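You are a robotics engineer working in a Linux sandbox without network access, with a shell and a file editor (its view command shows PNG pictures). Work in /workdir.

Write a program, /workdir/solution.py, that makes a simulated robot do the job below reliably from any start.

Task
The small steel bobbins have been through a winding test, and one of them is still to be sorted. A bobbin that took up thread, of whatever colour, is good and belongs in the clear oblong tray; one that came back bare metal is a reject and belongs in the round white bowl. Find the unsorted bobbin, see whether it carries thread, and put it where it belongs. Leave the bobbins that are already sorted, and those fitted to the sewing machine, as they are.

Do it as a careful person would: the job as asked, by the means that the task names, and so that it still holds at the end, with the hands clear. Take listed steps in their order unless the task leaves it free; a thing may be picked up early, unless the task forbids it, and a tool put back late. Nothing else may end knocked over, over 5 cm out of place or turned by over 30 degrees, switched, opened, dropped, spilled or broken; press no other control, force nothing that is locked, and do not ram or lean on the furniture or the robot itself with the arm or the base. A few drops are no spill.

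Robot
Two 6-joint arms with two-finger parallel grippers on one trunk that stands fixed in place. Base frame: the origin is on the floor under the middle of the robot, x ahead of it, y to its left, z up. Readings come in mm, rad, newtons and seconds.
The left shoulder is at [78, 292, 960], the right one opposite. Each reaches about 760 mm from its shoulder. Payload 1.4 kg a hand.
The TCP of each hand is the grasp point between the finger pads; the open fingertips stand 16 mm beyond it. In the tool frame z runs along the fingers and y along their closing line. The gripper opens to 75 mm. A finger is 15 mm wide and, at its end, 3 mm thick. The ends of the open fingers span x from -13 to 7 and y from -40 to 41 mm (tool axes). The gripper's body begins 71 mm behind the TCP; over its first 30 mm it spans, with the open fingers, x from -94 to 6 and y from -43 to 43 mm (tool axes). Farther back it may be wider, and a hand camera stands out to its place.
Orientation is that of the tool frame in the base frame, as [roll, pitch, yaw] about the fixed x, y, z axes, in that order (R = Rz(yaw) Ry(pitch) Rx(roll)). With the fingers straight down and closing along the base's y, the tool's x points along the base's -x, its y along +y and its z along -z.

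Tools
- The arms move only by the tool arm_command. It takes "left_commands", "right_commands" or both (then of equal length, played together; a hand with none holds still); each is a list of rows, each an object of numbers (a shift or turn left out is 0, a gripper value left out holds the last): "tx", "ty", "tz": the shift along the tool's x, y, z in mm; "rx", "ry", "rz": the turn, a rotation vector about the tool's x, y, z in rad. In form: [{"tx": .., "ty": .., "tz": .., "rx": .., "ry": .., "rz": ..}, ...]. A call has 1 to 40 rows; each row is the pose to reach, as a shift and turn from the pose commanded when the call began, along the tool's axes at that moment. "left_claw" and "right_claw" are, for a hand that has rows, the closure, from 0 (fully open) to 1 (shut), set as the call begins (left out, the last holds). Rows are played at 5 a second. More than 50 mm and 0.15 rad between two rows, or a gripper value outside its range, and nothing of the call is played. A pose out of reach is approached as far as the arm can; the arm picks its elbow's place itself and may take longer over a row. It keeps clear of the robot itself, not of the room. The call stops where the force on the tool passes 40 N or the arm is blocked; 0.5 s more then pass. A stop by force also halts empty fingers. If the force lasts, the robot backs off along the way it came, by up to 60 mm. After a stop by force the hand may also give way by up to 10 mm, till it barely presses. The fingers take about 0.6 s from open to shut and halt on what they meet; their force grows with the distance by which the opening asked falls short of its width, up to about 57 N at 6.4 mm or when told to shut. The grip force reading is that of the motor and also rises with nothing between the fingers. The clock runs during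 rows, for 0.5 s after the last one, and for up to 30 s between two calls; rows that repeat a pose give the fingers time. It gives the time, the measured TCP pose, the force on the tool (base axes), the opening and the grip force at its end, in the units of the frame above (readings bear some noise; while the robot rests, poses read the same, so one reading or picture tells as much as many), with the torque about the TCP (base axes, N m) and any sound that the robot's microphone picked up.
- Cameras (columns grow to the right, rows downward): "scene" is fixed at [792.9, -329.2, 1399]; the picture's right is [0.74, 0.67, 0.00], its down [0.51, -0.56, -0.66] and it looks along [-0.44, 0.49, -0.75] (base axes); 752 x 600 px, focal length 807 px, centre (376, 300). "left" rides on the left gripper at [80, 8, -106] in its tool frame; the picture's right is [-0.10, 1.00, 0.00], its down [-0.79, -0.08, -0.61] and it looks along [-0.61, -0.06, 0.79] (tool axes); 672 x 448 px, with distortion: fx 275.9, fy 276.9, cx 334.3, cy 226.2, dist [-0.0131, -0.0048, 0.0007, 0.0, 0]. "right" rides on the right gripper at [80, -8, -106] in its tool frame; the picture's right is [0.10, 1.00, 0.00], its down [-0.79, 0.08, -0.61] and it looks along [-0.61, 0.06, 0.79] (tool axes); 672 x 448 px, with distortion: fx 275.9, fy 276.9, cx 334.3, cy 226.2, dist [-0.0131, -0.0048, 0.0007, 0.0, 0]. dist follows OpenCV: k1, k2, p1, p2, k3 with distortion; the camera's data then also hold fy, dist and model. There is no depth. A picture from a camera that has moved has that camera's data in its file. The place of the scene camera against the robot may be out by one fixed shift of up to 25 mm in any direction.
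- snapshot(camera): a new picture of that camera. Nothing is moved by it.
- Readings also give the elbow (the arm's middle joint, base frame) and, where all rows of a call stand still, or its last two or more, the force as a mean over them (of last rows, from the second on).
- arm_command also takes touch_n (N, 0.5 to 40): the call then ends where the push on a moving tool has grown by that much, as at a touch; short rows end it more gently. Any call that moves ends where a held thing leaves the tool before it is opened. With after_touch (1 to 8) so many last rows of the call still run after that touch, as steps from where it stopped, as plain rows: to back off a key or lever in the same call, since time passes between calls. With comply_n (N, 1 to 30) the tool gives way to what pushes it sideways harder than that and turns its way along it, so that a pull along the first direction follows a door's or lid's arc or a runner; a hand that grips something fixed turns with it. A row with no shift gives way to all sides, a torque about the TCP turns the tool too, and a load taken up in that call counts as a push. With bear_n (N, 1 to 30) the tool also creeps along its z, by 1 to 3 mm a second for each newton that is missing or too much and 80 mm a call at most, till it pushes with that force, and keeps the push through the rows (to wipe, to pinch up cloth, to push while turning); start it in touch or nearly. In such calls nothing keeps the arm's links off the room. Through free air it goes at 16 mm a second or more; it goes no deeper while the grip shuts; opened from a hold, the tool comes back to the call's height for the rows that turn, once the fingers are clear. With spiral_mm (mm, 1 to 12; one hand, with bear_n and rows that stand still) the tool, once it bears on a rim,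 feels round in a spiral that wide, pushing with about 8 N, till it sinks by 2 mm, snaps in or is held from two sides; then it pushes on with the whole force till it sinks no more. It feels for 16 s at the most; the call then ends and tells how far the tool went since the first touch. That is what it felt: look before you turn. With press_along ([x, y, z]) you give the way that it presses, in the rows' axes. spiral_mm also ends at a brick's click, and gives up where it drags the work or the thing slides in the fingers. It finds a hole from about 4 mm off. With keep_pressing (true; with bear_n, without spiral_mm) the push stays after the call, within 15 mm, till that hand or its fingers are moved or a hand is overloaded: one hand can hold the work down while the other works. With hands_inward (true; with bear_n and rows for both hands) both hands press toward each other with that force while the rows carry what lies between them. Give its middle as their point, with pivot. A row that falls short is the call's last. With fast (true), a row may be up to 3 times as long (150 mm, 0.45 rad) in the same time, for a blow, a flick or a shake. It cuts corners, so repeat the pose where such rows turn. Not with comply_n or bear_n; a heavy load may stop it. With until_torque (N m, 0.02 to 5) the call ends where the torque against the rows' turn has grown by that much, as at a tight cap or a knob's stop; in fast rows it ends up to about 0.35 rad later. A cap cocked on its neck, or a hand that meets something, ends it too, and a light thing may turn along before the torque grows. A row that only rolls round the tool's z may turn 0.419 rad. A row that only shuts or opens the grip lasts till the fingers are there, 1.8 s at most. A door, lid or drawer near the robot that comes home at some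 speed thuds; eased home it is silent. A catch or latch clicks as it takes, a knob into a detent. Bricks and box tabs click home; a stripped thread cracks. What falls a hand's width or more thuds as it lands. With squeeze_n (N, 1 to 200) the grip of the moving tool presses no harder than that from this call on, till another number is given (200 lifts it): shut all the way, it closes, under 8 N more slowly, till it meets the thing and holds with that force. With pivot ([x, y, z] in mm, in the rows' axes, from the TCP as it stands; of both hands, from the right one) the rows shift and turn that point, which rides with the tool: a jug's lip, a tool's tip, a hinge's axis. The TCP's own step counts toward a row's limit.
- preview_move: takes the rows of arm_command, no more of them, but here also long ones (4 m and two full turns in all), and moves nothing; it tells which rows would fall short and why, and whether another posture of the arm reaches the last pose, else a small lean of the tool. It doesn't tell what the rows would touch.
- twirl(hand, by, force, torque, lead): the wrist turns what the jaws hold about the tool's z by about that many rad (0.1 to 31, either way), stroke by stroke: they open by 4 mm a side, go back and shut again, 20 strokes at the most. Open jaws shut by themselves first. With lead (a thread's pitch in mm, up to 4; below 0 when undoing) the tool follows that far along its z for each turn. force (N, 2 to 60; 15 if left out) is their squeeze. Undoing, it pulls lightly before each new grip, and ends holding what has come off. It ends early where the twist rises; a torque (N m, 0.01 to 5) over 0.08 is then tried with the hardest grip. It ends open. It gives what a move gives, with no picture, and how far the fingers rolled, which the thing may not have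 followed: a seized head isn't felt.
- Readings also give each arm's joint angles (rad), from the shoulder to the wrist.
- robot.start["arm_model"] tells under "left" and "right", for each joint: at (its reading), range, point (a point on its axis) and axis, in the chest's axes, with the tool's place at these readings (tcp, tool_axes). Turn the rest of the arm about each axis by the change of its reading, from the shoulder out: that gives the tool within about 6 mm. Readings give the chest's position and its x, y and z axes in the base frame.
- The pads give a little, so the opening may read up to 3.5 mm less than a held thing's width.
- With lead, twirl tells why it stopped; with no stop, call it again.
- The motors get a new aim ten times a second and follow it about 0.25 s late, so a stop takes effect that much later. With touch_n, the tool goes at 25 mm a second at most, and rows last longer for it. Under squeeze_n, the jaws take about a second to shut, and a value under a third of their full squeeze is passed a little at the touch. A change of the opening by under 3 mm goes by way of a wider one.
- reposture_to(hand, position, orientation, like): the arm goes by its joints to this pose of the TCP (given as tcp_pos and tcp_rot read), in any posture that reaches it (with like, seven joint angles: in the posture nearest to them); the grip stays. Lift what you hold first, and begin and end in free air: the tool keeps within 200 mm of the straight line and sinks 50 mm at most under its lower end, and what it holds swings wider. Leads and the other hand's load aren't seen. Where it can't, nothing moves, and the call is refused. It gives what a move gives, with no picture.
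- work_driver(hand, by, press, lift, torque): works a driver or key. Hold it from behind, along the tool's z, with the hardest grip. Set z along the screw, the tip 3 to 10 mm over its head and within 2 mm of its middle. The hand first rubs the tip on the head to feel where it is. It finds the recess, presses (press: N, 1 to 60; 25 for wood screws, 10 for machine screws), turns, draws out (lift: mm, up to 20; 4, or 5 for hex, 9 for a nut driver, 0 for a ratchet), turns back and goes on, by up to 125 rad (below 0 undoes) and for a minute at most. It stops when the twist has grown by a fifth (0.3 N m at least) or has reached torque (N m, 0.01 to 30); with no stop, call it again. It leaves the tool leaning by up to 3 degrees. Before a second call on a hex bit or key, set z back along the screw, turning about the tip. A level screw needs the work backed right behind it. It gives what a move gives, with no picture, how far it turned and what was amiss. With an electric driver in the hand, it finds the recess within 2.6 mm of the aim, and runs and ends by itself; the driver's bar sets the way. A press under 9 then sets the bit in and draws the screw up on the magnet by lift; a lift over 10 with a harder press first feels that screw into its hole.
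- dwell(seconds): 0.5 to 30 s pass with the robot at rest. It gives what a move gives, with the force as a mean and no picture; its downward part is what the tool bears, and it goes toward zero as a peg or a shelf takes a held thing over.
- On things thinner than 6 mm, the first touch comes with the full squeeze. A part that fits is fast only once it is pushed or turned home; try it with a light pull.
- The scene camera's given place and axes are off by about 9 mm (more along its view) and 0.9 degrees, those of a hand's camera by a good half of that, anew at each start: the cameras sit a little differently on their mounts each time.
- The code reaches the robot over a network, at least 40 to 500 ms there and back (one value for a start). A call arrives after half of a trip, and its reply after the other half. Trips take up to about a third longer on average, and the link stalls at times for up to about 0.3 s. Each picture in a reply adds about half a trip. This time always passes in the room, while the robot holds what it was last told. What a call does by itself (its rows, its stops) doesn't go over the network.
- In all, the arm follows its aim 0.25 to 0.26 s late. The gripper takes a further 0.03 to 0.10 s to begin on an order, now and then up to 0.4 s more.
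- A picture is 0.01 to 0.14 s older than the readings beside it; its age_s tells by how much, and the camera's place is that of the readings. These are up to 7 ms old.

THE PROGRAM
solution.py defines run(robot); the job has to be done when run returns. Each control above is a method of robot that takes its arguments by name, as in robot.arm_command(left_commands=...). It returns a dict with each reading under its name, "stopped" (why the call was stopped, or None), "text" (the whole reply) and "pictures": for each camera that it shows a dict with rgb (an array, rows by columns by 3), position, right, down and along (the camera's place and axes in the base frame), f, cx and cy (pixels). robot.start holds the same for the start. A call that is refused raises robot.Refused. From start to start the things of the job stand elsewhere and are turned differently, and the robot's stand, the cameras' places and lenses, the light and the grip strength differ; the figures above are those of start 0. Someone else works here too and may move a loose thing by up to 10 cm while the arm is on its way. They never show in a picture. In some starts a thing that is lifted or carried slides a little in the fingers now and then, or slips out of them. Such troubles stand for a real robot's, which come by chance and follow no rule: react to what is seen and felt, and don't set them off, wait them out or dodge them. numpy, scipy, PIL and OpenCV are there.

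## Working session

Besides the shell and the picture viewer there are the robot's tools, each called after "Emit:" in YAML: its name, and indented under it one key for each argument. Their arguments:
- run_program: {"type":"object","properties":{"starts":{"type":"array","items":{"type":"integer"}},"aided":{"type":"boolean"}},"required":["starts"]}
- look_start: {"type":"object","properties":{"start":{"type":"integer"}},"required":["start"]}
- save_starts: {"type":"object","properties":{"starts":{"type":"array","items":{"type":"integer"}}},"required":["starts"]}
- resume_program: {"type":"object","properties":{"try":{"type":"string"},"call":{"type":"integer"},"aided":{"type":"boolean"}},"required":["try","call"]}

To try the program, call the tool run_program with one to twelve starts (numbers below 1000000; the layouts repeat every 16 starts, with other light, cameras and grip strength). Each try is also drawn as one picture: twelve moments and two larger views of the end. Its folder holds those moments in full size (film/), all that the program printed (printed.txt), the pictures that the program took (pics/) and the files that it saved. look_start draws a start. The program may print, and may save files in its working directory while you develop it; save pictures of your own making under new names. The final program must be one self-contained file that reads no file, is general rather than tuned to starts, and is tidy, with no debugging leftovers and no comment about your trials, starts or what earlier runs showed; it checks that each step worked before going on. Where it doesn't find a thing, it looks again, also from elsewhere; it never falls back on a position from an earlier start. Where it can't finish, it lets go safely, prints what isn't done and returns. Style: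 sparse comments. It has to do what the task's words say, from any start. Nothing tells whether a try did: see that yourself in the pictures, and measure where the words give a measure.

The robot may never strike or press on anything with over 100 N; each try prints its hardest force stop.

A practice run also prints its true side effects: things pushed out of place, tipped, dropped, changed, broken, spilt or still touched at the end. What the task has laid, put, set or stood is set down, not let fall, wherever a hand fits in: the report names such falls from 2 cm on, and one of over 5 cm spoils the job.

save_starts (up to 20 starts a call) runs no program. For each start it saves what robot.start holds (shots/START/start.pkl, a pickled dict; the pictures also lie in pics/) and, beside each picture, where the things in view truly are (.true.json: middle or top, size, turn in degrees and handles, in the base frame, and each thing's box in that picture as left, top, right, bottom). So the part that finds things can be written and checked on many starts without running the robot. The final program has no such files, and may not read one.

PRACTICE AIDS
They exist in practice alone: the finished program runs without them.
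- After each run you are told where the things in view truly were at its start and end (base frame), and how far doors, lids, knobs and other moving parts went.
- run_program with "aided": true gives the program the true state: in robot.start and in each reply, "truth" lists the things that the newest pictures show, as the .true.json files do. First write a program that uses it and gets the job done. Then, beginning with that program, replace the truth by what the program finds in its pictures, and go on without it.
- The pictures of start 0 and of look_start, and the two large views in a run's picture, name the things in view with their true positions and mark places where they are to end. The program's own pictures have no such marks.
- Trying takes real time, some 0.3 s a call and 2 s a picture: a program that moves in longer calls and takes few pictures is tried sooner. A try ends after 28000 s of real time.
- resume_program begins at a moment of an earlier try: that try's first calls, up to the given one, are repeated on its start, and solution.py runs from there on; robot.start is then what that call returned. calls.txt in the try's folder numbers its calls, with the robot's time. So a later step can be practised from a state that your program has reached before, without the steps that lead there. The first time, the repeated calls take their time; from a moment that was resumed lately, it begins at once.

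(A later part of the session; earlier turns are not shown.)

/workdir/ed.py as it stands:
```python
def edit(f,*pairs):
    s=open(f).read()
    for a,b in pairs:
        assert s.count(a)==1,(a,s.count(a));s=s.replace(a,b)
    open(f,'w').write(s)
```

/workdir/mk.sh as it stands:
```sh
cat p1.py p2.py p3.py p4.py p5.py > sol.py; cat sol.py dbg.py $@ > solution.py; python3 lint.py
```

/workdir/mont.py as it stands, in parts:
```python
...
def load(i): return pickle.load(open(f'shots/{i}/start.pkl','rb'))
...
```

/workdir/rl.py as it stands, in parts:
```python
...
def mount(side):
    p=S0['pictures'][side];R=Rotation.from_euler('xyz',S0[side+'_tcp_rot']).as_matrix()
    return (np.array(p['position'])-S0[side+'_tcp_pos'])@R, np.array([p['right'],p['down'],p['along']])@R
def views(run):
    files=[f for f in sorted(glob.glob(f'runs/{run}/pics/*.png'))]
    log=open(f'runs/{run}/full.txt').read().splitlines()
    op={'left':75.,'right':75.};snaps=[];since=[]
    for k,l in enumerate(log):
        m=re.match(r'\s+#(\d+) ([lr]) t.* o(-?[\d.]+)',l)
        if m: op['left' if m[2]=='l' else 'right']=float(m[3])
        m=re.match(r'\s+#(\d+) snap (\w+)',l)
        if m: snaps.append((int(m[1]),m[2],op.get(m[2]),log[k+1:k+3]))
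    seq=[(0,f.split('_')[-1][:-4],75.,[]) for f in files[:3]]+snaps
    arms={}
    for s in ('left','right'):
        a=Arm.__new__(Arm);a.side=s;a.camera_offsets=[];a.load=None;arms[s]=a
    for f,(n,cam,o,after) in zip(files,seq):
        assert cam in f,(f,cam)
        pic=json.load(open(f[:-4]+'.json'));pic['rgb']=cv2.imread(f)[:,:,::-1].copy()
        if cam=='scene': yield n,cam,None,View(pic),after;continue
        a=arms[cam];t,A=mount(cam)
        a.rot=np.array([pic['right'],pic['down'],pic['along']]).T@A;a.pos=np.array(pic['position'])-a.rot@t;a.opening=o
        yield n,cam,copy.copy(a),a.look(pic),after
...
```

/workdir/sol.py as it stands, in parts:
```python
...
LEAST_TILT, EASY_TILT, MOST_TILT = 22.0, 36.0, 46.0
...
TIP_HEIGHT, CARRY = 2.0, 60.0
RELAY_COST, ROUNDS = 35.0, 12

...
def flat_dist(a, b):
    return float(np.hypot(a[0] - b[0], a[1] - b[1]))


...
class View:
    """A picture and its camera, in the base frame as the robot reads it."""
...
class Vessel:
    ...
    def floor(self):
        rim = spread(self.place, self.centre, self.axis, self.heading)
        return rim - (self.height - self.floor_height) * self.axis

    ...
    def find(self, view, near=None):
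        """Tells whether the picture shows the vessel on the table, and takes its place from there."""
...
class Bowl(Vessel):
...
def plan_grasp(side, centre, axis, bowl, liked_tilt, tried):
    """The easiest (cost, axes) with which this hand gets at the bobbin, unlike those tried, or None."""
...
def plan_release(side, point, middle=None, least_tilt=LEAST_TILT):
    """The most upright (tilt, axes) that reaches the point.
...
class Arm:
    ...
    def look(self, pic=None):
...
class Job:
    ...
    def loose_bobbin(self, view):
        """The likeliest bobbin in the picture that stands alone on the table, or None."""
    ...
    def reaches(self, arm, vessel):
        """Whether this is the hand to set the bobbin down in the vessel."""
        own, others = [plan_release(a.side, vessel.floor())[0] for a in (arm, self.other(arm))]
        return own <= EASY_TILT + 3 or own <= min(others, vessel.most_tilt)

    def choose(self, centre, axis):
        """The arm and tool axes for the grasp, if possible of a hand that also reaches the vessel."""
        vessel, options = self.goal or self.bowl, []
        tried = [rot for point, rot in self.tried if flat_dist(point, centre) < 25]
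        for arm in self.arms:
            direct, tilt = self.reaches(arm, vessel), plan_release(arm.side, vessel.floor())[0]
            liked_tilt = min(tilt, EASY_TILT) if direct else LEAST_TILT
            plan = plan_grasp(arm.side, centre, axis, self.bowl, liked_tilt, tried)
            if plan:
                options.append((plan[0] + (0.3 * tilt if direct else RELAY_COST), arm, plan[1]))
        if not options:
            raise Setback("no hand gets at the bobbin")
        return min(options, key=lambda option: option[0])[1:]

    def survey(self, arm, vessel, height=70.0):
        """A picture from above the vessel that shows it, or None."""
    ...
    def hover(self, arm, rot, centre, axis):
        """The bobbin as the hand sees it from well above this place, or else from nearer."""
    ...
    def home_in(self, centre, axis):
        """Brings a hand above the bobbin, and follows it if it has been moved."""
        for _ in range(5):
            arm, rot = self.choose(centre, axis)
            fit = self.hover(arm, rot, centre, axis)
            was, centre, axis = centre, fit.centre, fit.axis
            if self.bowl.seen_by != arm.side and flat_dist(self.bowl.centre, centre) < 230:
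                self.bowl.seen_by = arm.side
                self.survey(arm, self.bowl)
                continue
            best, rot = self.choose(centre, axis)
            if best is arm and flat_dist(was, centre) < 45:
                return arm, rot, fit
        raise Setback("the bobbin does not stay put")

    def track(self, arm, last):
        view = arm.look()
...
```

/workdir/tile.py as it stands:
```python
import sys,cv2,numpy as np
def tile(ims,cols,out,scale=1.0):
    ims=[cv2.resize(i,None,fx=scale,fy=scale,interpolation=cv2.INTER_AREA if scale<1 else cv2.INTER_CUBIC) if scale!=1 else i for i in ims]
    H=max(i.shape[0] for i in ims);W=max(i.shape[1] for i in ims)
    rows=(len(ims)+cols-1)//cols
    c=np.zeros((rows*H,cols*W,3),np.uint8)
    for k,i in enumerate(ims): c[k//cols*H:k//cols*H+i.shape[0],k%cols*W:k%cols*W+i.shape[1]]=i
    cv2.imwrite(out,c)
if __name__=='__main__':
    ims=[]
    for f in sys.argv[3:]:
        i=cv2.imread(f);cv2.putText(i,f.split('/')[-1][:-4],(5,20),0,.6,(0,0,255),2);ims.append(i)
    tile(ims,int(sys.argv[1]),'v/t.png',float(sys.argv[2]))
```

View /workdir/v/t.png

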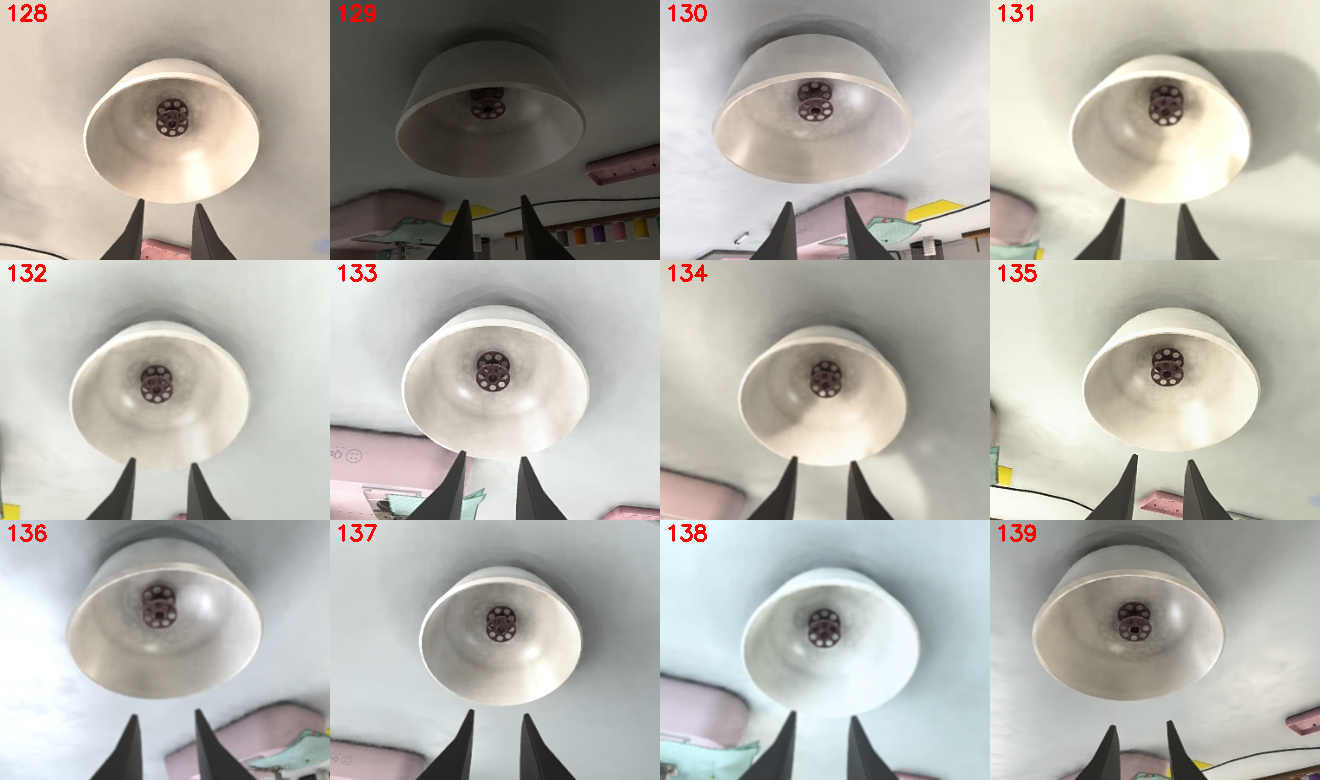

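Emit:
run_program:
  starts: [140,141,142,143,1004,2029,3342,4447,5553,6667,7783,8899]

```text
start 140: the program ran to its end; ended at 72 s after 37 calls; force stops 0; side effects: none; picture: runs/023_start140/film.png
truly, at the start (base frame, mm): empty bobbin middle [472.0, 2.0, 756.0], turned 129.0 degrees; bead bowl top [407.0, -148.0, 754.0], turned 77.0 degrees; bead bowl middle [407.0, -148.0, 771.0], turned 77.0 degrees; thread tension knob middle [666.0, -350.0, 924.0], turned to 135.0 degrees (shut 0.0, open 270.0); spindle cap middle [667.0, -399.0, 925.0], turned -90.0 degrees; top thread bobbin middle [675.0, -399.0, 924.0], turned -90.0 degrees; bobbin cover middle [684.0, -320.0, 802.0], slid to 0.0 (shut 0.0, open 34.0); thimble middle [650.0, 240.0, 760.0], turned -90.0 degrees; dotted fabric piece middle [711.0, -286.0, 802.0]; floral fabric piece middle [712.0, -285.0, 800.0]; needle bar middle [720.0, -321.0, 854.0], slid to 0.1 (shut 0.0, open 15.0); presser foot middle [725.0, -321.0, 820.0], slid to 0.5 (shut 0.0, open 7.0); sewing light button middle [684.0, -442.0, 930.0], slid to -0.0 (shut 0.0, open 2.0); speed switch middle [678.0, -451.0, 905.0], slid to 0.0 (shut 0.0, open 10.0); start and stop button middle [671.0, -450.0, 854.0], slid to -0.0 (shut 0.0, open 2.0); sewing machine middle [714.0, -371.0, 879.0], turned -90.0 degrees
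truly, at the end (base frame, mm): empty bobbin middle [408.0, -150.0, 760.0], turned 116.0 degrees; bead bowl top [407.0, -148.0, 754.0], turned 77.0 degrees; bead bowl middle [407.0, -148.0, 771.0], turned 77.0 degrees; thread tension knob middle [666.0, -350.0, 924.0], turned to 135.0 degrees (shut 0.0, open 270.0); spindle cap middle [667.0, -399.0, 925.0], turned -90.0 degrees; top thread bobbin middle [675.0, -399.0, 924.0], turned -90.0 degrees; sewing light button middle [684.0, -442.0, 930.0], slid to -0.0 (shut 0.0, open 2.0); start and stop button middle [671.0, -450.0, 854.0], slid to -0.0 (shut 0.0, open 2.0)
truly, parts that move: thread tension knob turns from 0 (shut) to 270 (open) degrees: 135 at the start, 135 to 135 on the way, 135 at the end; bobbin cover slides from 0 (shut) to 34 (open) mm: 0 at the start, 0 to 0 on the way, 0 at the end; needle bar slides from 0 (shut) to 15 (open) mm: 0.1 at the start, 0.1 to 0.1 on the way, 0.1 at the end; presser foot slides from 0 (shut) to 7 (open) mm: 0.5 at the start, 0.5 to 0.5 on the way, 0.5 at the end; sewing light button slides from 0 (shut) to 2 (open) mm: -0 at the start, -0 to -0 on the way, -0 at the end; speed switch slides from 0 (shut) to 10 (open) mm: 0 at the start, 0 to 0 on the way, 0 at the end; start and stop button slides from 0 (shut) to 2 (open) mm: -0 at the start, -0 to -0 on the way, -0 at the end; presser foot lever turns from 0 (shut) to 75 (open) degrees: -0 at the start, -0 to -0 on the way, -0 at the end
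Done: the bobbin is in the bowl.

start 141: the program ran to its end; ended at 78 s after 34 calls; force stops 0; side effects: none; picture: runs/023_start141/film.png
truly, at the start (base frame, mm): empty bobbin middle [508.0, 197.0, 756.0], turned 99.0 degrees; bead bowl top [444.0, 44.0, 754.0], turned 44.0 degrees; bead bowl middle [444.0, 44.0, 771.0], turned 44.0 degrees; thimble middle [650.0, 340.0, 760.0], turned -90.0 degrees; marking chalk middle [648.0, 431.0, 753.0], turned -70.0 degrees
truly, at the end (base frame, mm): empty bobbin middle [447.0, 39.0, 760.0], turned 86.0 degrees; bead bowl top [444.0, 44.0, 754.0], turned 44.0 degrees; bead bowl middle [444.0, 44.0, 771.0], turned 44.0 degrees; start and stop button middle [671.0, -350.0, 854.0], slid to -0.0 (shut 0.0, open 2.0); lint brush middle [641.0, -466.0, 754.0], turned -82.0 degrees
truly, parts that move: speed switch slides from 0 (shut) to 10 (open) mm: 0 at the start, 0 to 0 on the way, 0 at the end; thread tension knob turns from 0 (shut) to 270 (open) degrees: 135 at the start, 135 to 135 on the way, 135 at the end; sewing light button slides from 0 (shut) to 2 (open) mm: -0 at the start, -0 to -0 on the way, -0 at the end; start and stop button slides from 0 (shut) to 2 (open) mm: -0 at the start, -0 to -0 on the way, -0 at the end; bobbin cover slides from 0 (shut) to 34 (open) mm: 0 at the start, 0 to 0 on the way, 0 at the end; needle bar slides from 0 (shut) to 15 (open) mm: 0.1 at the start, 0.1 to 0.1 on the way, 0.1 at the end; presser foot slides from 0 (shut) to 7 (open) mm: 0.5 at the start, 0.5 to 0.5 on the way, 0.5 at the end
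Looking again: the bobbin is no longer where it was
Done: the bobbin is in the bowl.

start 142: the program ran to its end; ended at 168 s after 62 calls; force stops 0; side effects: none; picture: runs/023_start142/film.png
truly, at the start (base frame, mm): empty bobbin middle [429.0, 50.0, 756.0], turned 85.0 degrees; bead bowl top [521.0, -26.0, 754.0], turned 179.0 degrees; bead bowl middle [521.0, -26.0, 771.0], turned 179.0 degrees; thread tension knob middle [666.0, -300.0, 924.0], turned to 135.0 degrees (shut 0.0, open 270.0); spindle cap middle [667.0, -349.0, 925.0], turned -90.0 degrees; top thread bobbin middle [675.0, -349.0, 924.0], turned -90.0 degrees
truly, at the end (base frame, mm): empty bobbin middle [524.0, -24.0, 760.0], turned 72.0 degrees; bead bowl top [521.0, -25.0, 754.0], turned 179.0 degrees; thimble middle [650.0, 290.0, 760.0], turned -90.0 degrees
truly, parts that move: thread tension knob turns from 0 (shut) to 270 (open) degrees: 135 at the start, 135 to 135 on the way, 135 at the end; start and stop button slides from 0 (shut) to 2 (open) mm: -0 at the start, -0 to -0 on the way, -0 at the end; needle bar slides from 0 (shut) to 15 (open) mm: 0.1 at the start, 0.1 to 0.1 on the way, 0.1 at the end; presser foot slides from 0 (shut) to 7 (open) mm: 0.5 at the start, 0.5 to 0.5 on the way, 0.5 at the end; presser foot lever turns from 0 (shut) to 75 (open) degrees: -0 at the start, -0 to -0 on the way, -0 at the end
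Looking again: the bobbin does not stay put
Looking again: the bobbin does not stay put
Done: the bobbin is in the bowl.

start 143: the program ran to its end; ended at 93 s after 50 calls; force stops 0; side effects: none; picture: runs/023_start143/film.png
truly, at the start (base frame, mm): empty bobbin middle [633.0, 125.0, 756.0], turned 152.0 degrees; bead bowl top [638.0, -140.0, 754.0], turned 89.0 degrees; bead bowl middle [638.0, -140.0, 771.0], turned 89.0 degrees; thread tension knob middle [716.0, -250.0, 924.0], turned to 135.0 degrees (shut 0.0, open 270.0); spindle cap middle [717.0, -299.0, 925.0], turned -90.0 degrees; top thread bobbin middle [725.0, -299.0, 924.0], turned -90.0 degrees
truly, at the end (base frame, mm): empty bobbin middle [639.0, -140.0, 760.0], turned 116.0 degrees; bead bowl top [638.0, -140.0, 754.0], turned 89.0 degrees
truly, parts that move: thread tension knob turns from 0 (shut) to 270 (open) degrees: 135 at the start, 135 to 135 on the way, 135 at the end; bobbin cover slides from 0 (shut) to 34 (open) mm: 0 at the start, 0 to 0 on the way, 0 at the end; needle bar slides from 0 (shut) to 15 (open) mm: 0.1 at the start, 0.1 to 0.1 on the way, 0.1 at the end; presser foot slides from 0 (shut) to 7 (open) mm: 0.5 at the start, 0.5 to 0.5 on the way, 0.5 at the end; presser foot lever turns from 0 (shut) to 75 (open) degrees: -0 at the start, -0 to -0 on the way, -0 at the end; speed switch slides from 0 (shut) to 10 (open) mm: 0 at the start, 0 to 0 on the way, 0 at the end; sewing light button slides from 0 (shut) to 2 (open) mm: -0 at the start, -0 to -0 on the way, -0 at the end; thread take-up lever turns from 0 (shut) to 60 (open) degrees: 0 at the start, 0 to 0 on the way, 0 at the end
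Done: the bobbin is in the bowl.

start 1004: the program ran to its end; ended at 56 s after 30 calls; force stops 0; side effects: none; picture: runs/023_start1004/film.png
truly, at the start (base frame, mm): empty bobbin middle [472.0, 2.0, 756.0], turned 129.0 degrees; bead bowl top [407.0, -148.0, 754.0], turned 77.0 degrees; bead bowl middle [407.0, -148.0, 771.0], turned 77.0 degrees; thread tension knob middle [666.0, -350.0, 924.0], turned to 135.0 degrees (shut 0.0, open 270.0); spindle cap middle [667.0, -399.0, 925.0], turned -90.0 degrees; top thread bobbin middle [675.0, -399.0, 924.0], turned -90.0 degrees; thimble middle [650.0, 240.0, 760.0], turned -90.0 degrees; bobbin cover middle [684.0, -320.0, 802.0], slid to 0.0 (shut 0.0, open 34.0); sewing light button middle [684.0, -442.0, 930.0], slid to -0.0 (shut 0.0, open 2.0); speed switch middle [678.0, -451.0, 905.0], slid to 0.0 (shut 0.0, open 10.0); needle bar middle [720.0, -321.0, 854.0], slid to 0.1 (shut 0.0, open 15.0); start and stop button middle [671.0, -450.0, 854.0], slid to -0.0 (shut 0.0, open 2.0); dotted fabric piece middle [711.0, -286.0, 802.0]; marking chalk middle [648.0, 331.0, 753.0], turned -70.0 degrees; floral fabric piece middle [712.0, -285.0, 800.0]
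truly, at the end (base frame, mm): empty bobbin middle [409.0, -149.0, 760.0], turned 116.0 degrees; bead bowl top [407.0, -148.0, 754.0], turned 77.0 degrees; bead bowl middle [407.0, -148.0, 771.0], turned 77.0 degrees; thread tension knob middle [666.0, -350.0, 924.0], turned to 135.0 degrees (shut 0.0, open 270.0); spindle cap middle [667.0, -399.0, 925.0], turned -90.0 degrees; top thread bobbin middle [675.0, -399.0, 924.0], turned -90.0 degrees; speed switch middle [678.0, -451.0, 905.0], slid to 0.0 (shut 0.0, open 10.0); sewing light button middle [684.0, -442.0, 930.0], slid to -0.0 (shut 0.0, open 2.0); start and stop button middle [671.0, -450.0, 854.0], slid to -0.0 (shut 0.0, open 2.0); marking chalk middle [648.0, 331.0, 753.0], turned -70.0 degrees
truly, parts that move: thread tension knob turns from 0 (shut) to 270 (open) degrees: 135 at the start, 135 to 135 on the way, 135 at the end; bobbin cover slides from 0 (shut) to 34 (open) mm: 0 at the start, 0 to 0 on the way, 0 at the end; sewing light button slides from 0 (shut) to 2 (open) mm: -0 at the start, -0 to -0 on the way, -0 at the end; speed switch slides from 0 (shut) to 10 (open) mm: 0 at the start, 0 to 0 on the way, 0 at the end; needle bar slides from 0 (shut) to 15 (open) mm: 0.1 at the start, 0.1 to 0.1 on the way, 0.1 at the end; start and stop button slides from 0 (shut) to 2 (open) mm: -0 at the start, -0 to -0 on the way, -0 at the end; presser foot slides from 0 (shut) to 7 (open) mm: 0.5 at the start, 0.5 to 0.5 on the way, 0.5 at the end; presser foot lever turns from 0 (shut) to 75 (open) degrees: -0 at the start, -0 to -0 on the way, -0 at the end
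Done: the bobbin is in the bowl.

start 2029: the program ran to its end; ended at 74 s after 38 calls; force stops 0; side effects: none; picture: runs/023_start2029/film.png
truly, at the start (base frame, mm): empty bobbin middle [508.0, 197.0, 756.0], turned 99.0 degrees; bead bowl top [444.0, 44.0, 754.0], turned 44.0 degrees; bead bowl middle [444.0, 44.0, 771.0], turned 44.0 degrees; thimble middle [650.0, 340.0, 760.0], turned -90.0 degrees; marking chalk middle [648.0, 431.0, 753.0], turned -70.0 degrees; button tray middle [750.0, 410.0, 757.0], turned -90.0 degrees
truly, at the end (base frame, mm): empty bobbin middle [440.0, 40.0, 760.0], turned 64.0 degrees; bead bowl top [443.0, 41.0, 754.0], turned 44.0 degrees; bead bowl middle [443.0, 41.0, 771.0], turned 44.0 degrees; thread tension knob middle [666.0, -250.0, 924.0], turned to 135.0 degrees (shut 0.0, open 270.0); start and stop button middle [671.0, -350.0, 854.0], slid to -0.0 (shut 0.0, open 2.0); lint brush middle [641.0, -466.0, 754.0], turned -82.0 degrees
truly, parts that move: speed switch slides from 0 (shut) to 10 (open) mm: 0 at the start, 0 to 0 on the way, 0 at the end; thread tension knob turns from 0 (shut) to 270 (open) degrees: 135 at the start, 135 to 135 on the way, 135 at the end; sewing light button slides from 0 (shut) to 2 (open) mm: -0 at the start, -0 to -0 on the way, -0 at the end; start and stop button slides from 0 (shut) to 2 (open) mm: -0 at the start, -0 to -0 on the way, -0 at the end; thread take-up lever turns from 0 (shut) to 60 (open) degrees: 0 at the start, 0 to 0 on the way, 0 at the end; bobbin cover slides from 0 (shut) to 34 (open) mm: 0 at the start, 0 to 0 on the way, 0 at the end; needle bar slides from 0 (shut) to 15 (open) mm: 0.1 at the start, 0.1 to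 0.1 on the way, 0.1 at the end; presser foot slides from 0 (shut) to 7 (open) mm: 0.5 at the start, 0.5 to 0.5 on the way, 0.5 at the end
Looking again: the bobbin is no longer where it was
Done: the bobbin is in the bowl.

start 3342: the program ran to its end; ended at 87 s after 39 calls; force stops 0; side effects: none; picture: runs/023_start3342/film.png
truly, at the start (base frame, mm): empty bobbin middle [429.0, 50.0, 756.0], turned 85.0 degrees; bead bowl top [521.0, -26.0, 754.0], turned 179.0 degrees; bead bowl middle [521.0, -26.0, 771.0], turned 179.0 degrees; thimble middle [650.0, 290.0, 760.0], turned -90.0 degrees; thread tension knob middle [666.0, -300.0, 924.0], turned to 135.0 degrees (shut 0.0, open 270.0); marking chalk middle [648.0, 381.0, 753.0], turned -70.0 degrees; thread take-up lever middle [688.0, -283.0, 942.0], turned to 0.0 degrees (shut 0.0, open 60.0); spindle cap middle [667.0, -349.0, 925.0], turned -90.0 degrees; bobbin cover middle [684.0, -270.0, 802.0], slid to 0.0 (shut 0.0, open 34.0); top thread bobbin middle [675.0, -349.0, 924.0], turned -90.0 degrees; dotted fabric piece middle [711.0, -236.0, 802.0]; floral fabric piece middle [712.0, -235.0, 800.0]; needle bar middle [720.0, -271.0, 854.0], slid to 0.1 (shut 0.0, open 15.0)
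truly, at the end (base frame, mm): empty bobbin middle [521.0, -28.0, 760.0], turned 103.0 degrees; bead bowl top [521.0, -27.0, 754.0], turned 179.0 degrees; speed switch middle [678.0, -401.0, 905.0], slid to 0.0 (shut 0.0, open 10.0); start and stop button middle [671.0, -400.0, 854.0], slid to -0.0 (shut 0.0, open 2.0)
truly, parts that move: thread tension knob turns from 0 (shut) to 270 (open) degrees: 135 at the start, 135 to 135 on the way, 135 at the end; thread take-up lever turns from 0 (shut) to 60 (open) degrees: 0 at the start, 0 to 0 on the way, 0 at the end; bobbin cover slides from 0 (shut) to 34 (open) mm: 0 at the start, 0 to 0 on the way, 0 at the end; needle bar slides from 0 (shut) to 15 (open) mm: 0.1 at the start, 0.1 to 0.1 on the way, 0.1 at the end; presser foot slides from 0 (shut) to 7 (open) mm: 0.5 at the start, 0.5 to 0.5 on the way, 0.5 at the end; presser foot lever turns from 0 (shut) to 75 (open) degrees: -0 at the start, -0 to -0 on the way, -0 at the end; start and stop button slides from 0 (shut) to 2 (open) mm: -0 at the start, -0 to -0 on the way, -0 at the end; sewing light button slides from 0 (shut) to 2 (open) mm: -0 at the start, -0 to -0 on the way, -0 at the end
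Looking again: the bobbin is no longer where it was
Done: the bobbin is in the bowl.

start 4447: the program ran to its end; ended at 102 s after 53 calls; force stops 0; side effects: none; picture: runs/023_start4447/film.png
truly, at the start (base frame, mm): empty bobbin middle [633.0, 125.0, 756.0], turned 152.0 degrees; bead bowl top [638.0, -140.0, 754.0], turned 89.0 degrees; bead bowl middle [638.0, -140.0, 771.0], turned 89.0 degrees; marking chalk middle [698.0, 431.0, 753.0], turned -70.0 degrees; thread tension knob middle [716.0, -250.0, 924.0], turned to 135.0 degrees (shut 0.0, open 270.0); spindle cap middle [717.0, -299.0, 925.0], turned -90.0 degrees
truly, at the end (base frame, mm): empty bobbin middle [637.0, -141.0, 760.0], turned 117.0 degrees; bead bowl top [638.0, -140.0, 754.0], turned 89.0 degrees
truly, parts that move: thread tension knob turns from 0 (shut) to 270 (open) degrees: 135 at the start, 135 to 135 on the way, 135 at the end; bobbin cover slides from 0 (shut) to 34 (open) mm: 0 at the start, 0 to 0 on the way, 0 at the end; needle bar slides from 0 (shut) to 15 (open) mm: 0.1 at the start, 0.1 to 0.1 on the way, 0.1 at the end; presser foot slides from 0 (shut) to 7 (open) mm: 0.5 at the start, 0.5 to 0.5 on the way, 0.5 at the end; presser foot lever turns from 0 (shut) to 75 (open) degrees: -0 at the start, -0 to -0 on the way, -0 at the end; start and stop button slides from 0 (shut) to 2 (open) mm: -0 at the start, -0 to -0 on the way, -0 at the end; speed switch slides from 0 (shut) to 10 (open) mm: 0 at the start, 0 to 0 on the way, 0 at the end; sewing light button slides from 0 (shut) to 2 (open) mm: -0 at the start, -0 to -0 on the way, -0 at the end
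Done: the bobbin is in the bowl.

start 5553: the program ran to its end; ended at 75 s after 37 calls; force stops 0; side effects: none; picture: runs/023_start5553/film.png
truly, at the start (base frame, mm): empty bobbin middle [536.0, 70.0, 756.0], turned 95.0 degrees; bead bowl top [591.0, -23.0, 754.0], turned 16.0 degrees; bead bowl middle [591.0, -23.0, 771.0], turned 16.0 degrees; thread tension knob middle [666.0, -300.0, 924.0], turned to 135.0 degrees (shut 0.0, open 270.0); spindle cap middle [667.0, -349.0, 925.0], turned -90.0 degrees; top thread bobbin middle [675.0, -349.0, 924.0], turned -90.0 degrees; bobbin cover middle [684.0, -270.0, 802.0], slid to 0.0 (shut 0.0, open 34.0); thimble middle [650.0, 290.0, 760.0], turned -90.0 degrees; dotted fabric piece middle [711.0, -236.0, 802.0]; needle bar middle [720.0, -271.0, 854.0], slid to 0.1 (shut 0.0, open 15.0); floral fabric piece middle [712.0, -235.0, 800.0]; presser foot middle [725.0, -271.0, 820.0], slid to 0.5 (shut 0.0, open 7.0); start and stop button middle [671.0, -400.0, 854.0], slid to -0.0 (shut 0.0, open 2.0); marking chalk middle [648.0, 381.0, 753.0], turned -70.0 degrees; sewing machine middle [714.0, -321.0, 879.0], turned -90.0 degrees; presser foot lever middle [758.0, -273.0, 859.0], turned to -0.0 degrees (shut 0.0, open 75.0)
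truly, at the end (base frame, mm): empty bobbin middle [583.0, -18.0, 760.0], turned 83.0 degrees; bead bowl top [590.0, -23.0, 754.0], turned 15.0 degrees; spindle cap middle [667.0, -349.0, 925.0], turned -90.0 degrees; thread tension knob middle [666.0, -300.0, 924.0], turned to 135.0 degrees (shut 0.0, open 270.0); top thread bobbin middle [675.0, -349.0, 924.0], turned -90.0 degrees; speed switch middle [678.0, -401.0, 905.0], slid to 0.0 (shut 0.0, open 10.0); sewing light button middle [685.0, -392.0, 930.0], slid to -0.0 (shut 0.0, open 2.0); start and stop button middle [671.0, -400.0, 854.0], slid to -0.0 (shut 0.0, open 2.0); thimble middle [650.0, 290.0, 760.0], turned -90.0 degrees
truly, parts that move: thread tension knob turns from 0 (shut) to 270 (open) degrees: 135 at the start, 135 to 135 on the way, 135 at the end; bobbin cover slides from 0 (shut) to 34 (open) mm: 0 at the start, 0 to 0 on the way, 0 at the end; needle bar slides from 0 (shut) to 15 (open) mm: 0.1 at the start, 0.1 to 0.1 on the way, 0.1 at the end; presser foot slides from 0 (shut) to 7 (open) mm: 0.5 at the start, 0.5 to 0.5 on the way, 0.5 at the end; start and stop button slides from 0 (shut) to 2 (open) mm: -0 at the start, -0 to -0 on the way, -0 at the end; presser foot lever turns from 0 (shut) to 75 (open) degrees: -0 at the start, -0 to -0 on the way, -0 at the end; speed switch slides from 0 (shut) to 10 (open) mm: 0 at the start, 0 to 0 on the way, 0 at the end; sewing light button slides from 0 (shut) to 2 (open) mm: -0 at the start, -0 to -0 on the way, -0 at the end
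Looking again: the bobbin is no longer where it was
Done: the bobbin is in the bowl.

start 6667: the program ran to its end; ended at 54 s after 28 calls; force stops 0; side effects: none; picture: runs/023_start6667/film.png
truly, at the start (base frame, mm): empty bobbin middle [607.0, 100.0, 756.0], turned 118.0 degrees; bead bowl top [541.0, -55.0, 754.0], turned -99.0 degrees; bead bowl middle [541.0, -55.0, 771.0], turned -99.0 degrees; thimble middle [700.0, 240.0, 760.0], turned -90.0 degrees; marking chalk middle [698.0, 331.0, 753.0], turned -70.0 degrees
truly, at the end (base frame, mm): empty bobbin middle [543.0, -57.0, 760.0], turned 102.0 degrees; bead bowl top [541.0, -55.0, 754.0], turned -99.0 degrees
truly, parts that move: thread tension knob turns from 0 (shut) to 270 (open) degrees: 135 at the start, 135 to 135 on the way, 135 at the end; bobbin cover slides from 0 (shut) to 34 (open) mm: 0 at the start, 0 to 0 on the way, 0 at the end; needle bar slides from 0 (shut) to 15 (open) mm: 0.1 at the start, 0.1 to 0.1 on the way, 0.1 at the end; presser foot slides from 0 (shut) to 7 (open) mm: 0.5 at the start, 0.5 to 0.5 on the way, 0.5 at the end; presser foot lever turns from 0 (shut) to 75 (open) degrees: -0 at the start, -0 to -0 on the way, -0 at the end
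Done: the bobbin is in the bowl.

start 7783: the program ran to its end; ended at 95 s after 47 calls; force stops 0; side effects: none; picture: runs/023_start7783/film.png
truly, at the start (base frame, mm): empty bobbin middle [581.0, 193.0, 756.0], turned 103.0 degrees; bead bowl top [608.0, -108.0, 754.0], turned 145.0 degrees; bead bowl middle [608.0, -108.0, 771.0], turned 145.0 degrees
truly, at the end (base frame, mm): empty bobbin middle [603.0, -110.0, 760.0], turned 65.0 degrees; bead bowl top [608.0, -108.0, 754.0], turned 145.0 degrees
truly, parts that move: bobbin cover slides from 0 (shut) to 34 (open) mm: 0 at the start, 0 to 0 on the way, 0 at the end; thread tension knob turns from 0 (shut) to 270 (open) degrees: 135 at the start, 135 to 135 on the way, 135 at the end; needle bar slides from 0 (shut) to 15 (open) mm: 0.1 at the start, 0.1 to 0.1 on the way, 0.1 at the end; presser foot slides from 0 (shut) to 7 (open) mm: 0.5 at the start, 0.5 to 0.5 on the way, 0.5 at the end; presser foot lever turns from 0 (shut) to 75 (open) degrees: -0 at the start, -0 to -0 on the way, -0 at the end
Done: the bobbin is in the bowl.

start 8899: the program ran to its end; ended at 73 s after 35 calls; force stops 0; side effects: none; picture: runs/023_start8899/film.png
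truly, at the start (base frame, mm): empty bobbin middle [551.0, 116.0, 756.0], turned 147.0 degrees; bead bowl top [498.0, -195.0, 754.0], turned -73.0 degrees; bead bowl middle [498.0, -195.0, 771.0], turned -73.0 degrees; marking chalk middle [648.0, 331.0, 753.0], turned -70.0 degrees; thimble middle [650.0, 240.0, 760.0], turned -90.0 degrees
truly, at the end (base frame, mm): empty bobbin middle [495.0, -196.0, 760.0], turned 122.0 degrees; bead bowl top [499.0, -195.0, 754.0], turned -73.0 degrees; bead bowl middle [499.0, -195.0, 771.0], turned -73.0 degrees; thread tension knob middle [666.0, -350.0, 924.0], turned to 135.0 degrees (shut 0.0, open 270.0); spindle cap middle [667.0, -399.0, 925.0], turned -90.0 degrees; top thread bobbin middle [675.0, -399.0, 924.0], turned -90.0 degrees; thread take-up lever middle [688.0, -333.0, 942.0], turned to 0.0 degrees (shut 0.0, open 60.0); speed switch middle [678.0, -451.0, 905.0], slid to 0.0 (shut 0.0, open 10.0); start and stop button middle [671.0, -450.0, 854.0], slid to -0.0 (shut 0.0, open 2.0); marking chalk middle [648.0, 331.0, 753.0], turned -70.0 degrees
truly, parts that move: speed switch slides from 0 (shut) to 10 (open) mm: 0 at the start, 0 to 0 on the way, 0 at the end; sewing light button slides from 0 (shut) to 2 (open) mm: -0 at the start, -0 to -0 on the way, -0 at the end; start and stop button slides from 0 (shut) to 2 (open) mm: -0 at the start, -0 to -0 on the way, -0 at the end; thread tension knob turns from 0 (shut) to 270 (open) degrees: 135 at the start, 135 to 135 on the way, 135 at the end; thread take-up lever turns from 0 (shut) to 60 (open) degrees: 0 at the start, 0 to 0 on the way, 0 at the end; bobbin cover slides from 0 (shut) to 34 (open) mm: 0 at the start, 0 to 0 on the way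, 0 at the end; needle bar slides from 0 (shut) to 15 (open) mm: 0.1 at the start, 0.1 to 0.1 on the way, 0.1 at the end; presser foot slides from 0 (shut) to 7 (open) mm: 0.5 at the start, 0.5 to 0.5 on the way, 0.5 at the end
Looking again: the bobbin is no longer where it was
Done: the bobbin is in the bowl.
```

```bash
cd /workdir && export OMP_NUM_THREADS=1 OPENBLAS_NUM_THREADS=1 && ls runs/023_start142/pics/*.png | xargs -n1 basename | tr '\n' ' '; cat > t44.py <<'E'
from rl import *
import os
run=sys.argv[1]
job=Job.__new__(Job);job.bowl=Bowl();job.goal=None;job.doubted=[];job.tried=[];job.last_seen=None
arms={}
for s in ('left','right'):
    a=Arm.__new__(Arm);a.side=s;a.camera_offsets=[];a.load=None;arms[s]=a
job.arms=list(arms.values())
files=sorted(glob.glob(f'runs/{run}/pics/*.png'));files=[files[2],files[0],files[1]]+files[3:int(sys.argv[2])]
for k,f in enumerate(files):
    cam=f.split('_')[-1][:-4];pic=json.load(open(f[:-4]+'.json'));pic['rgb']=cv2.imread(f)[:,:,::-1].copy()
    if cam=='scene':
        v=View(pic)
        if k==0: job.bowl.find(v)
    else:
        a=arms[cam];t,A=mount(cam)
        a.rot=np.array([pic['right'],pic['down'],pic['along']]).T@A;a.pos=np.array(pic['position'])-a.rot@t;a.opening=75.
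        v=a.look(pic)
        if k<3: continue
    fit=job.loose_bobbin(v)
    if fit is None: print(os.path.basename(f),'-');continue
    job.last_seen=fit.centre
    c={}
    for s,a in arms.items():
        direct,tilt=job.reaches(a,job.bowl),plan_release(s,job.bowl.floor())[0]
        p=plan_grasp(s,fit.centre,fit.axis,job.bowl,min(tilt,EASY_TILT) if direct else LEAST_TILT,[])
        c[s]=p and round(p[0]+(0.3*tilt if direct else RELAY_COST),1)
    print(os.path.basename(f),fit.centre.round(),round(fit.match,2),job.bowl.centre.round(),job.bowl.seen_by,c)
E
python3 t44.py 023_start142 18
```

```text
000_left.png 000_right.png 000_scene.png 004_right.png 008_left.png 012_right.png 016_left.png 020_right.png 021_right.png 026_left.png 030_right.png 034_left.png 038_right.png 042_left.png 043_left.png 048_right.png 051_right.png 056_right.png 058_right.png 064_right.png 067_right.png 078_right.png 000_scene.png [423.  48. 755.] 0.86 [521. -16. 802.] None {'left': np.float64(7.2), 'right': np.float64(6.6)}
004_right.png [429.  66. 763.] 0.79 [512. -15. 802.] right {'left': np.float64(6.6), 'right': np.float64(8.6)}
008_left.png [434.  37. 758.] 0.89 [526. -50. 793.] left {'left': np.float64(8.7), 'right': np.float64(6.6)}
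012_right.png [430.  67. 762.] 0.79 [515. -15. 799.] right {'left': np.float64(6.6), 'right': np.float64(6.6)}
016_left.png [434.  37. 757.] 0.87 [522. -46. 795.] left {'left': np.float64(8.4), 'right': np.float64(6.6)}
020_right.png [430.  67. 762.] 0.79 [515. -15. 800.] right {'left': np.float64(6.6), 'right': np.float64(6.6)}
021_right.png [430.  67. 762.] 0.79 [516. -15. 799.] right {'left': np.float64(6.9), 'right': np.float64(6.6)}
026_left.png [433.  38. 758.] 0.86 [527. -51. 792.] left {'left': np.float64(9.0), 'right': np.float64(6.6)}
030_right.png [430.  67. 763.] 0.82 [514. -15. 800.] right {'left': np.float64(6.6), 'right': np.float64(6.6)}
034_left.png [434.  37. 758.] 0.88 [522. -46. 796.] left {'left': np.float64(8.4), 'right': np.float64(6.6)}
038_right.png [430.  67. 762.] 0.8 [515. -15. 799.] right {'left': np.float64(6.6), 'right': np.float64(6.6)}
042_left.png [433.  37. 758.] 0.88 [525. -50. 793.] left {'left': np.float64(8.7), 'right': np.float64(6.6)}
043_left.png [434.  37. 758.] 0.88 [526. -51. 792.] left {'left': np.float64(9.0), 'right': np.float64(6.6)}
048_right.png [430.  67. 762.] 0.83 [516. -15. 799.] right {'left': np.float64(6.9), 'right': np.float64(6.6)}
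051_right.png [426.  66. 760.] 0.85 [513. -14. 796.] right {'left': np.float64(6.6), 'right': np.float64(6.6)}
056_right.png [426.  63. 761.] 0.83 [517. -17. 793.] right {'left': np.float64(6.9), 'right': np.float64(6.6)}
```

```bash
cd /workdir && cp solution.py bak/final_24of24.py && python3 - <<'E'
from ed import edit
edit('p1.py',("RELAY_COST, ROUNDS = 35.0, 12","RELAY_COST, SWAP_COST, ROUNDS = 35.0, 10.0, 12"))
edit('p5.py',('''    def choose(self, centre, axis):
        """The arm and tool axes for the grasp, if possible of a hand that also reaches the vessel."""
''','''    def choose(self, centre, axis, present=None, swap_cost=0.0):
        """The arm and tool axes for the grasp, if possible of a hand that also reaches the vessel."""
'''),
('''                options.append((plan[0] + (0.3 * tilt if direct else RELAY_COST), arm, plan[1]))
''','''                cost = plan[0] + (0.3 * tilt if direct else RELAY_COST) + swap_cost * (arm is not present)
                options.append((cost, arm, plan[1]))
'''),
('''        for _ in range(5):
            arm, rot = self.choose(centre, axis)
            fit = self.hover(arm, rot, centre, axis)
            was, centre, axis = centre, fit.centre, fit.axis
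            if self.bowl.seen_by != arm.side and flat_dist(self.bowl.centre, centre) < 230:
                self.bowl.seen_by = arm.side
                self.survey(arm, self.bowl)
                continue
            best, rot = self.choose(centre, axis)
            if best is arm and flat_dist(was, centre) < 45:
                return arm, rot, fit
''','''        arm, rot = self.choose(centre, axis)
        for looks in range(1, 7):
            fit = self.hover(arm, rot, centre, axis)
            ready, centre, axis = flat_dist(centre, fit.centre) < 45, fit.centre, fit.axis
            if self.bowl.seen_by != arm.side and flat_dist(self.bowl.centre, centre) < 230:
                self.bowl.seen_by, ready = arm.side, False
                self.survey(arm, self.bowl)
            # The two hands read places differently, so each may take the other for the better one.
            best, rot = self.choose(centre, axis, arm, SWAP_COST * looks)
            if best is arm and ready:
                return arm, rot, fit
            arm = best
'''))
E
sh mk.sh && cp sol.py solution.py && python3 -c "
import importlib.util as u
s=u.spec_from_file_location('s','solution.py');m=u.module_from_spec(s);s.loader.exec_module(m);print('loads',callable(m.run))" && diff bak/final_24of24.py solution.py; md5sum solution.py
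```

```text
undefined [] unused [] twice [] lines 1125 longest 115
loads True
36c36
< RELAY_COST, ROUNDS = 35.0, 12
---
> RELAY_COST, SWAP_COST, ROUNDS = 35.0, 10.0, 12
857c857
<     def choose(self, centre, axis):
---
>     def choose(self, centre, axis, present=None, swap_cost=0.0):
866c866,867
<                 options.append((plan[0] + (0.3 * tilt if direct else RELAY_COST), arm, plan[1]))
---
>                 cost = plan[0] + (0.3 * tilt if direct else RELAY_COST) + swap_cost * (arm is not present)
>                 options.append((cost, arm, plan[1]))
896,897c897,898
<         for _ in range(5):
<             arm, rot = self.choose(centre, axis)
---
>         arm, rot = self.choose(centre, axis)
>         for looks in range(1, 7):
899c900
<             was, centre, axis = centre, fit.centre, fit.axis
---
>             ready, centre, axis = flat_dist(centre, fit.centre) < 45, fit.centre, fit.axis
901c902
<                 self.bowl.seen_by = arm.side
---
>                 self.bowl.seen_by, ready = arm.side, False
903,905c904,906
<                 continue
<             best, rot = self.choose(centre, axis)
<             if best is arm and flat_dist(was, centre) < 45:
---
>             # The two hands read places differently, so each may take the other for the better one.
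>             best, rot = self.choose(centre, axis, arm, SWAP_COST * looks)
>             if best is arm and ready:
906a908
>             arm = best
ec72b2674d3b25822cd74da202186d88  solution.py
```

```bash
cd /workdir && python3 - <<'E'
from ed import edit
edit('p5.py',('''        arm, rot = self.choose(centre, axis)
        for looks in range(1, 7):
''','''        (arm, rot), surveyed = self.choose(centre, axis), set()
        for looks in range(1, 7):
'''),
('''            if self.bowl.seen_by != arm.side and flat_dist(self.bowl.centre, centre) < 230:
                self.bowl.seen_by, ready = arm.side, False
                self.survey(arm, self.bowl)
''','''            if arm.side not in {self.bowl.seen_by, *surveyed} and flat_dist(self.bowl.centre, centre) < 230:
                self.survey(arm, self.bowl)
                surveyed.add(arm.side)
                ready = False
'''))
E
sh mk.sh && cp sol.py solution.py && python3 -c "
import importlib.util as u
s=u.spec_from_file_location('s','solution.py');m=u.module_from_spec(s);s.loader.exec_module(m);print('loads',callable(m.run))" && sed -n 882,912p solution.py; md5sum solution.py
```

```text
undefined [] unused [] twice [] lines 1126 longest 115
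loads True
    def hover(self, arm, rot, centre, axis):
        """The bobbin as the hand sees it from well above this place, or else from nearer."""
        self.other(arm).park()
        arm.rise(100)
        self.last_seen = centre
        for offset in (105 * rot[:, 2] / rot[2, 2], 65 * UP):
            arm.go(arm.within_reach(grasp_tcp(centre, axis, rot) + offset, rot), rot, opening=WIDE)
            fit = self.loose_bobbin(arm.look())
            if fit:
                return fit
        self.tried.append((centre, rot))
        raise Setback("no bobbin under the hand")

    def home_in(self, centre, axis):
        """Brings a hand above the bobbin, and follows it if it has been moved."""
        (arm, rot), surveyed = self.choose(centre, axis), set()
        for looks in range(1, 7):
            fit = self.hover(arm, rot, centre, axis)
            ready, centre, axis = flat_dist(centre, fit.centre) < 45, fit.centre, fit.axis
            if arm.side not in {self.bowl.seen_by, *surveyed} and flat_dist(self.bowl.centre, centre) < 230:
                self.survey(arm, self.bowl)
                surveyed.add(arm.side)
                ready = False
            # The two hands read places differently, so each may take the other for the better one.
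            best, rot = self.choose(centre, axis, arm, SWAP_COST * looks)
            if best is arm and ready:
                return arm, rot, fit
            arm = best
        raise Setback("the bobbin does not stay put")

    def track(self, arm, last):
53fa1562da838a52b5387e6b81aa8565  solution.py
```

Emit:
run_program:
  starts: [142,129,143]

```text
start 142: the program ran to its end; ended at 55 s after 27 calls; force stops 0; side effects: none; picture: runs/024_start142/film.png
truly, at the start (base frame, mm): empty bobbin middle [429.0, 50.0, 756.0], turned 85.0 degrees; bead bowl top [521.0, -26.0, 754.0], turned 179.0 degrees; bead bowl middle [521.0, -26.0, 771.0], turned 179.0 degrees; thread tension knob middle [666.0, -300.0, 924.0], turned to 135.0 degrees (shut 0.0, open 270.0); spindle cap middle [667.0, -349.0, 925.0], turned -90.0 degrees; top thread bobbin middle [675.0, -349.0, 924.0], turned -90.0 degrees
truly, at the end (base frame, mm): empty bobbin middle [524.0, -22.0, 760.0], turned 71.0 degrees; bead bowl top [521.0, -26.0, 754.0], turned 179.0 degrees; start and stop button middle [671.0, -400.0, 854.0], slid to -0.0 (shut 0.0, open 2.0)
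truly, parts that move: thread tension knob turns from 0 (shut) to 270 (open) degrees: 135 at the start, 135 to 135 on the way, 135 at the end; start and stop button slides from 0 (shut) to 2 (open) mm: -0 at the start, -0 to -0 on the way, -0 at the end
Done: the bobbin is in the bowl.

start 129: the program ran to its end; ended at 65 s after 35 calls; force stops 0; side effects: none; picture: runs/024_start129/film.png
truly, at the start (base frame, mm): empty bobbin middle [536.0, 70.0, 756.0], turned 95.0 degrees; bead bowl top [591.0, -23.0, 754.0], turned 16.0 degrees; bead bowl middle [591.0, -23.0, 771.0], turned 16.0 degrees; thread tension knob middle [666.0, -300.0, 924.0], turned to 135.0 degrees (shut 0.0, open 270.0); spindle cap middle [667.0, -349.0, 925.0], turned -90.0 degrees; bobbin cover middle [684.0, -270.0, 802.0], slid to 0.0 (shut 0.0, open 34.0); thimble middle [650.0, 290.0, 760.0], turned -90.0 degrees; top thread bobbin middle [675.0, -349.0, 924.0], turned -90.0 degrees; dotted fabric piece middle [711.0, -236.0, 802.0]; needle bar middle [720.0, -271.0, 854.0], slid to 0.1 (shut 0.0, open 15.0)
truly, at the end (base frame, mm): empty bobbin middle [585.0, -23.0, 760.0], turned 103.0 degrees; bead bowl top [587.0, -22.0, 754.0], turned 19.0 degrees; spindle cap middle [667.0, -349.0, 925.0], turned -90.0 degrees; thread tension knob middle [666.0, -300.0, 924.0], turned to 135.0 degrees (shut 0.0, open 270.0); top thread bobbin middle [675.0, -349.0, 924.0], turned -90.0 degrees; speed switch middle [678.0, -401.0, 905.0], slid to 0.0 (shut 0.0, open 10.0); start and stop button middle [671.0, -400.0, 854.0], slid to -0.0 (shut 0.0, open 2.0)
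truly, parts that move: thread tension knob turns from 0 (shut) to 270 (open) degrees: 135 at the start, 135 to 135 on the way, 135 at the end; bobbin cover slides from 0 (shut) to 34 (open) mm: 0 at the start, 0 to 0 on the way, 0 at the end; needle bar slides from 0 (shut) to 15 (open) mm: 0.1 at the start, 0.1 to 0.1 on the way, 0.1 at the end; speed switch slides from 0 (shut) to 10 (open) mm: 0 at the start, 0 to 0 on the way, 0 at the end; sewing light button slides from 0 (shut) to 2 (open) mm: -0 at the start, -0 to -0 on the way, -0 at the end; start and stop button slides from 0 (shut) to 2 (open) mm: -0 at the start, -0 to -0 on the way, -0 at the end; presser foot slides from 0 (shut) to 7 (open) mm: 0.5 at the start, 0.5 to 0.5 on the way, 0.5 at the end
Done: the bobbin is in the bowl.

start 143: the program ran to its end; ended at 119 s after 64 calls; force stops 0; side effects: none; picture: runs/024_start143/film.png
truly, at the start (base frame, mm): empty bobbin middle [633.0, 125.0, 756.0], turned 152.0 degrees; bead bowl top [638.0, -140.0, 754.0], turned 89.0 degrees; bead bowl middle [638.0, -140.0, 771.0], turned 89.0 degrees; thread tension knob middle [716.0, -250.0, 924.0], turned to 135.0 degrees (shut 0.0, open 270.0); spindle cap middle [717.0, -299.0, 925.0], turned -90.0 degrees; top thread bobbin middle [725.0, -299.0, 924.0], turned -90.0 degrees
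truly, at the end (base frame, mm): empty bobbin middle [635.0, -142.0, 760.0], turned 107.0 degrees; bead bowl top [638.0, -140.0, 754.0], turned 89.0 degrees
truly, parts that move: thread tension knob turns from 0 (shut) to 270 (open) degrees: 135 at the start, 135 to 135 on the way, 135 at the end; bobbin cover slides from 0 (shut) to 34 (open) mm: 0 at the start, 0 to 0 on the way, 0 at the end; needle bar slides from 0 (shut) to 15 (open) mm: 0.1 at the start, 0.1 to 0.1 on the way, 0.1 at the end; presser foot slides from 0 (shut) to 7 (open) mm: 0.5 at the start, 0.5 to 0.5 on the way, 0.5 at the end; presser foot lever turns from 0 (shut) to 75 (open) degrees: -0 at the start, -0 to -0 on the way, -0 at the end; speed switch slides from 0 (shut) to 10 (open) mm: 0 at the start, 0 to 0 on the way, 0 at the end; sewing light button slides from 0 (shut) to 2 (open) mm: -0 at the start, -0 to -0 on the way, -0 at the end; thread take-up lever turns from 0 (shut) to 60 (open) degrees: 0 at the start, 0 to 0 on the way, 0 at the end
Looking again: the bobbin is no longer where it was
Done: the bobbin is in the bowl.
```

```bash
cd /workdir && export OMP_NUM_THREADS=1 OPENBLAS_NUM_THREADS=1 && python3 t44.py 024_start143 30 | cut -c1-62; L=$(ls runs/024_start143/pics/*.png | sed -n 4,19p); python3 tile.py 4 0.45 $L
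```

```text
000_scene.png [623. 100. 763.] 0.8 [ 626. -170.  798.] None {'
004_left.png [638. 118. 758.] 0.87 [ 646. -144.  808.] None {'
007_left.png [637. 120. 759.] 0.9 [ 646. -144.  808.] None {'l
012_left.png [675. 172. 758.] 0.89 [ 686. -238.  787.] None {'
014_left.png [677. 168. 757.] 0.9 [ 647. -145.  808.] left {'l
017_left.png [679. 170. 761.] 0.87 [ 647. -145.  808.] left {'
019_left.png [677. 171. 760.] 0.9 [ 647. -145.  808.] left {'l
023_left.png [675. 173. 761.] 0.79 [ 647. -145.  808.] left {'
026_left.png [674. 174. 760.] 0.76 [ 647. -145.  808.] left {'
032_left.png -
044_left.png [521.  -5. 759.] 0.86 [ 647. -145.  808.] left {'
048_right.png [524.  19. 758.] 0.89 [ 637. -133.  796.] right 
051_right.png [520.  18. 758.] 0.92 [ 635. -133.  794.] right 
056_right.png [520.  17. 759.] 0.91 [ 635. -133.  794.] right 
059_right.png [519.  16. 759.] 0.83 [ 635. -133.  794.] right 
065_right.png -
068_right.png -
079_right.png -
```

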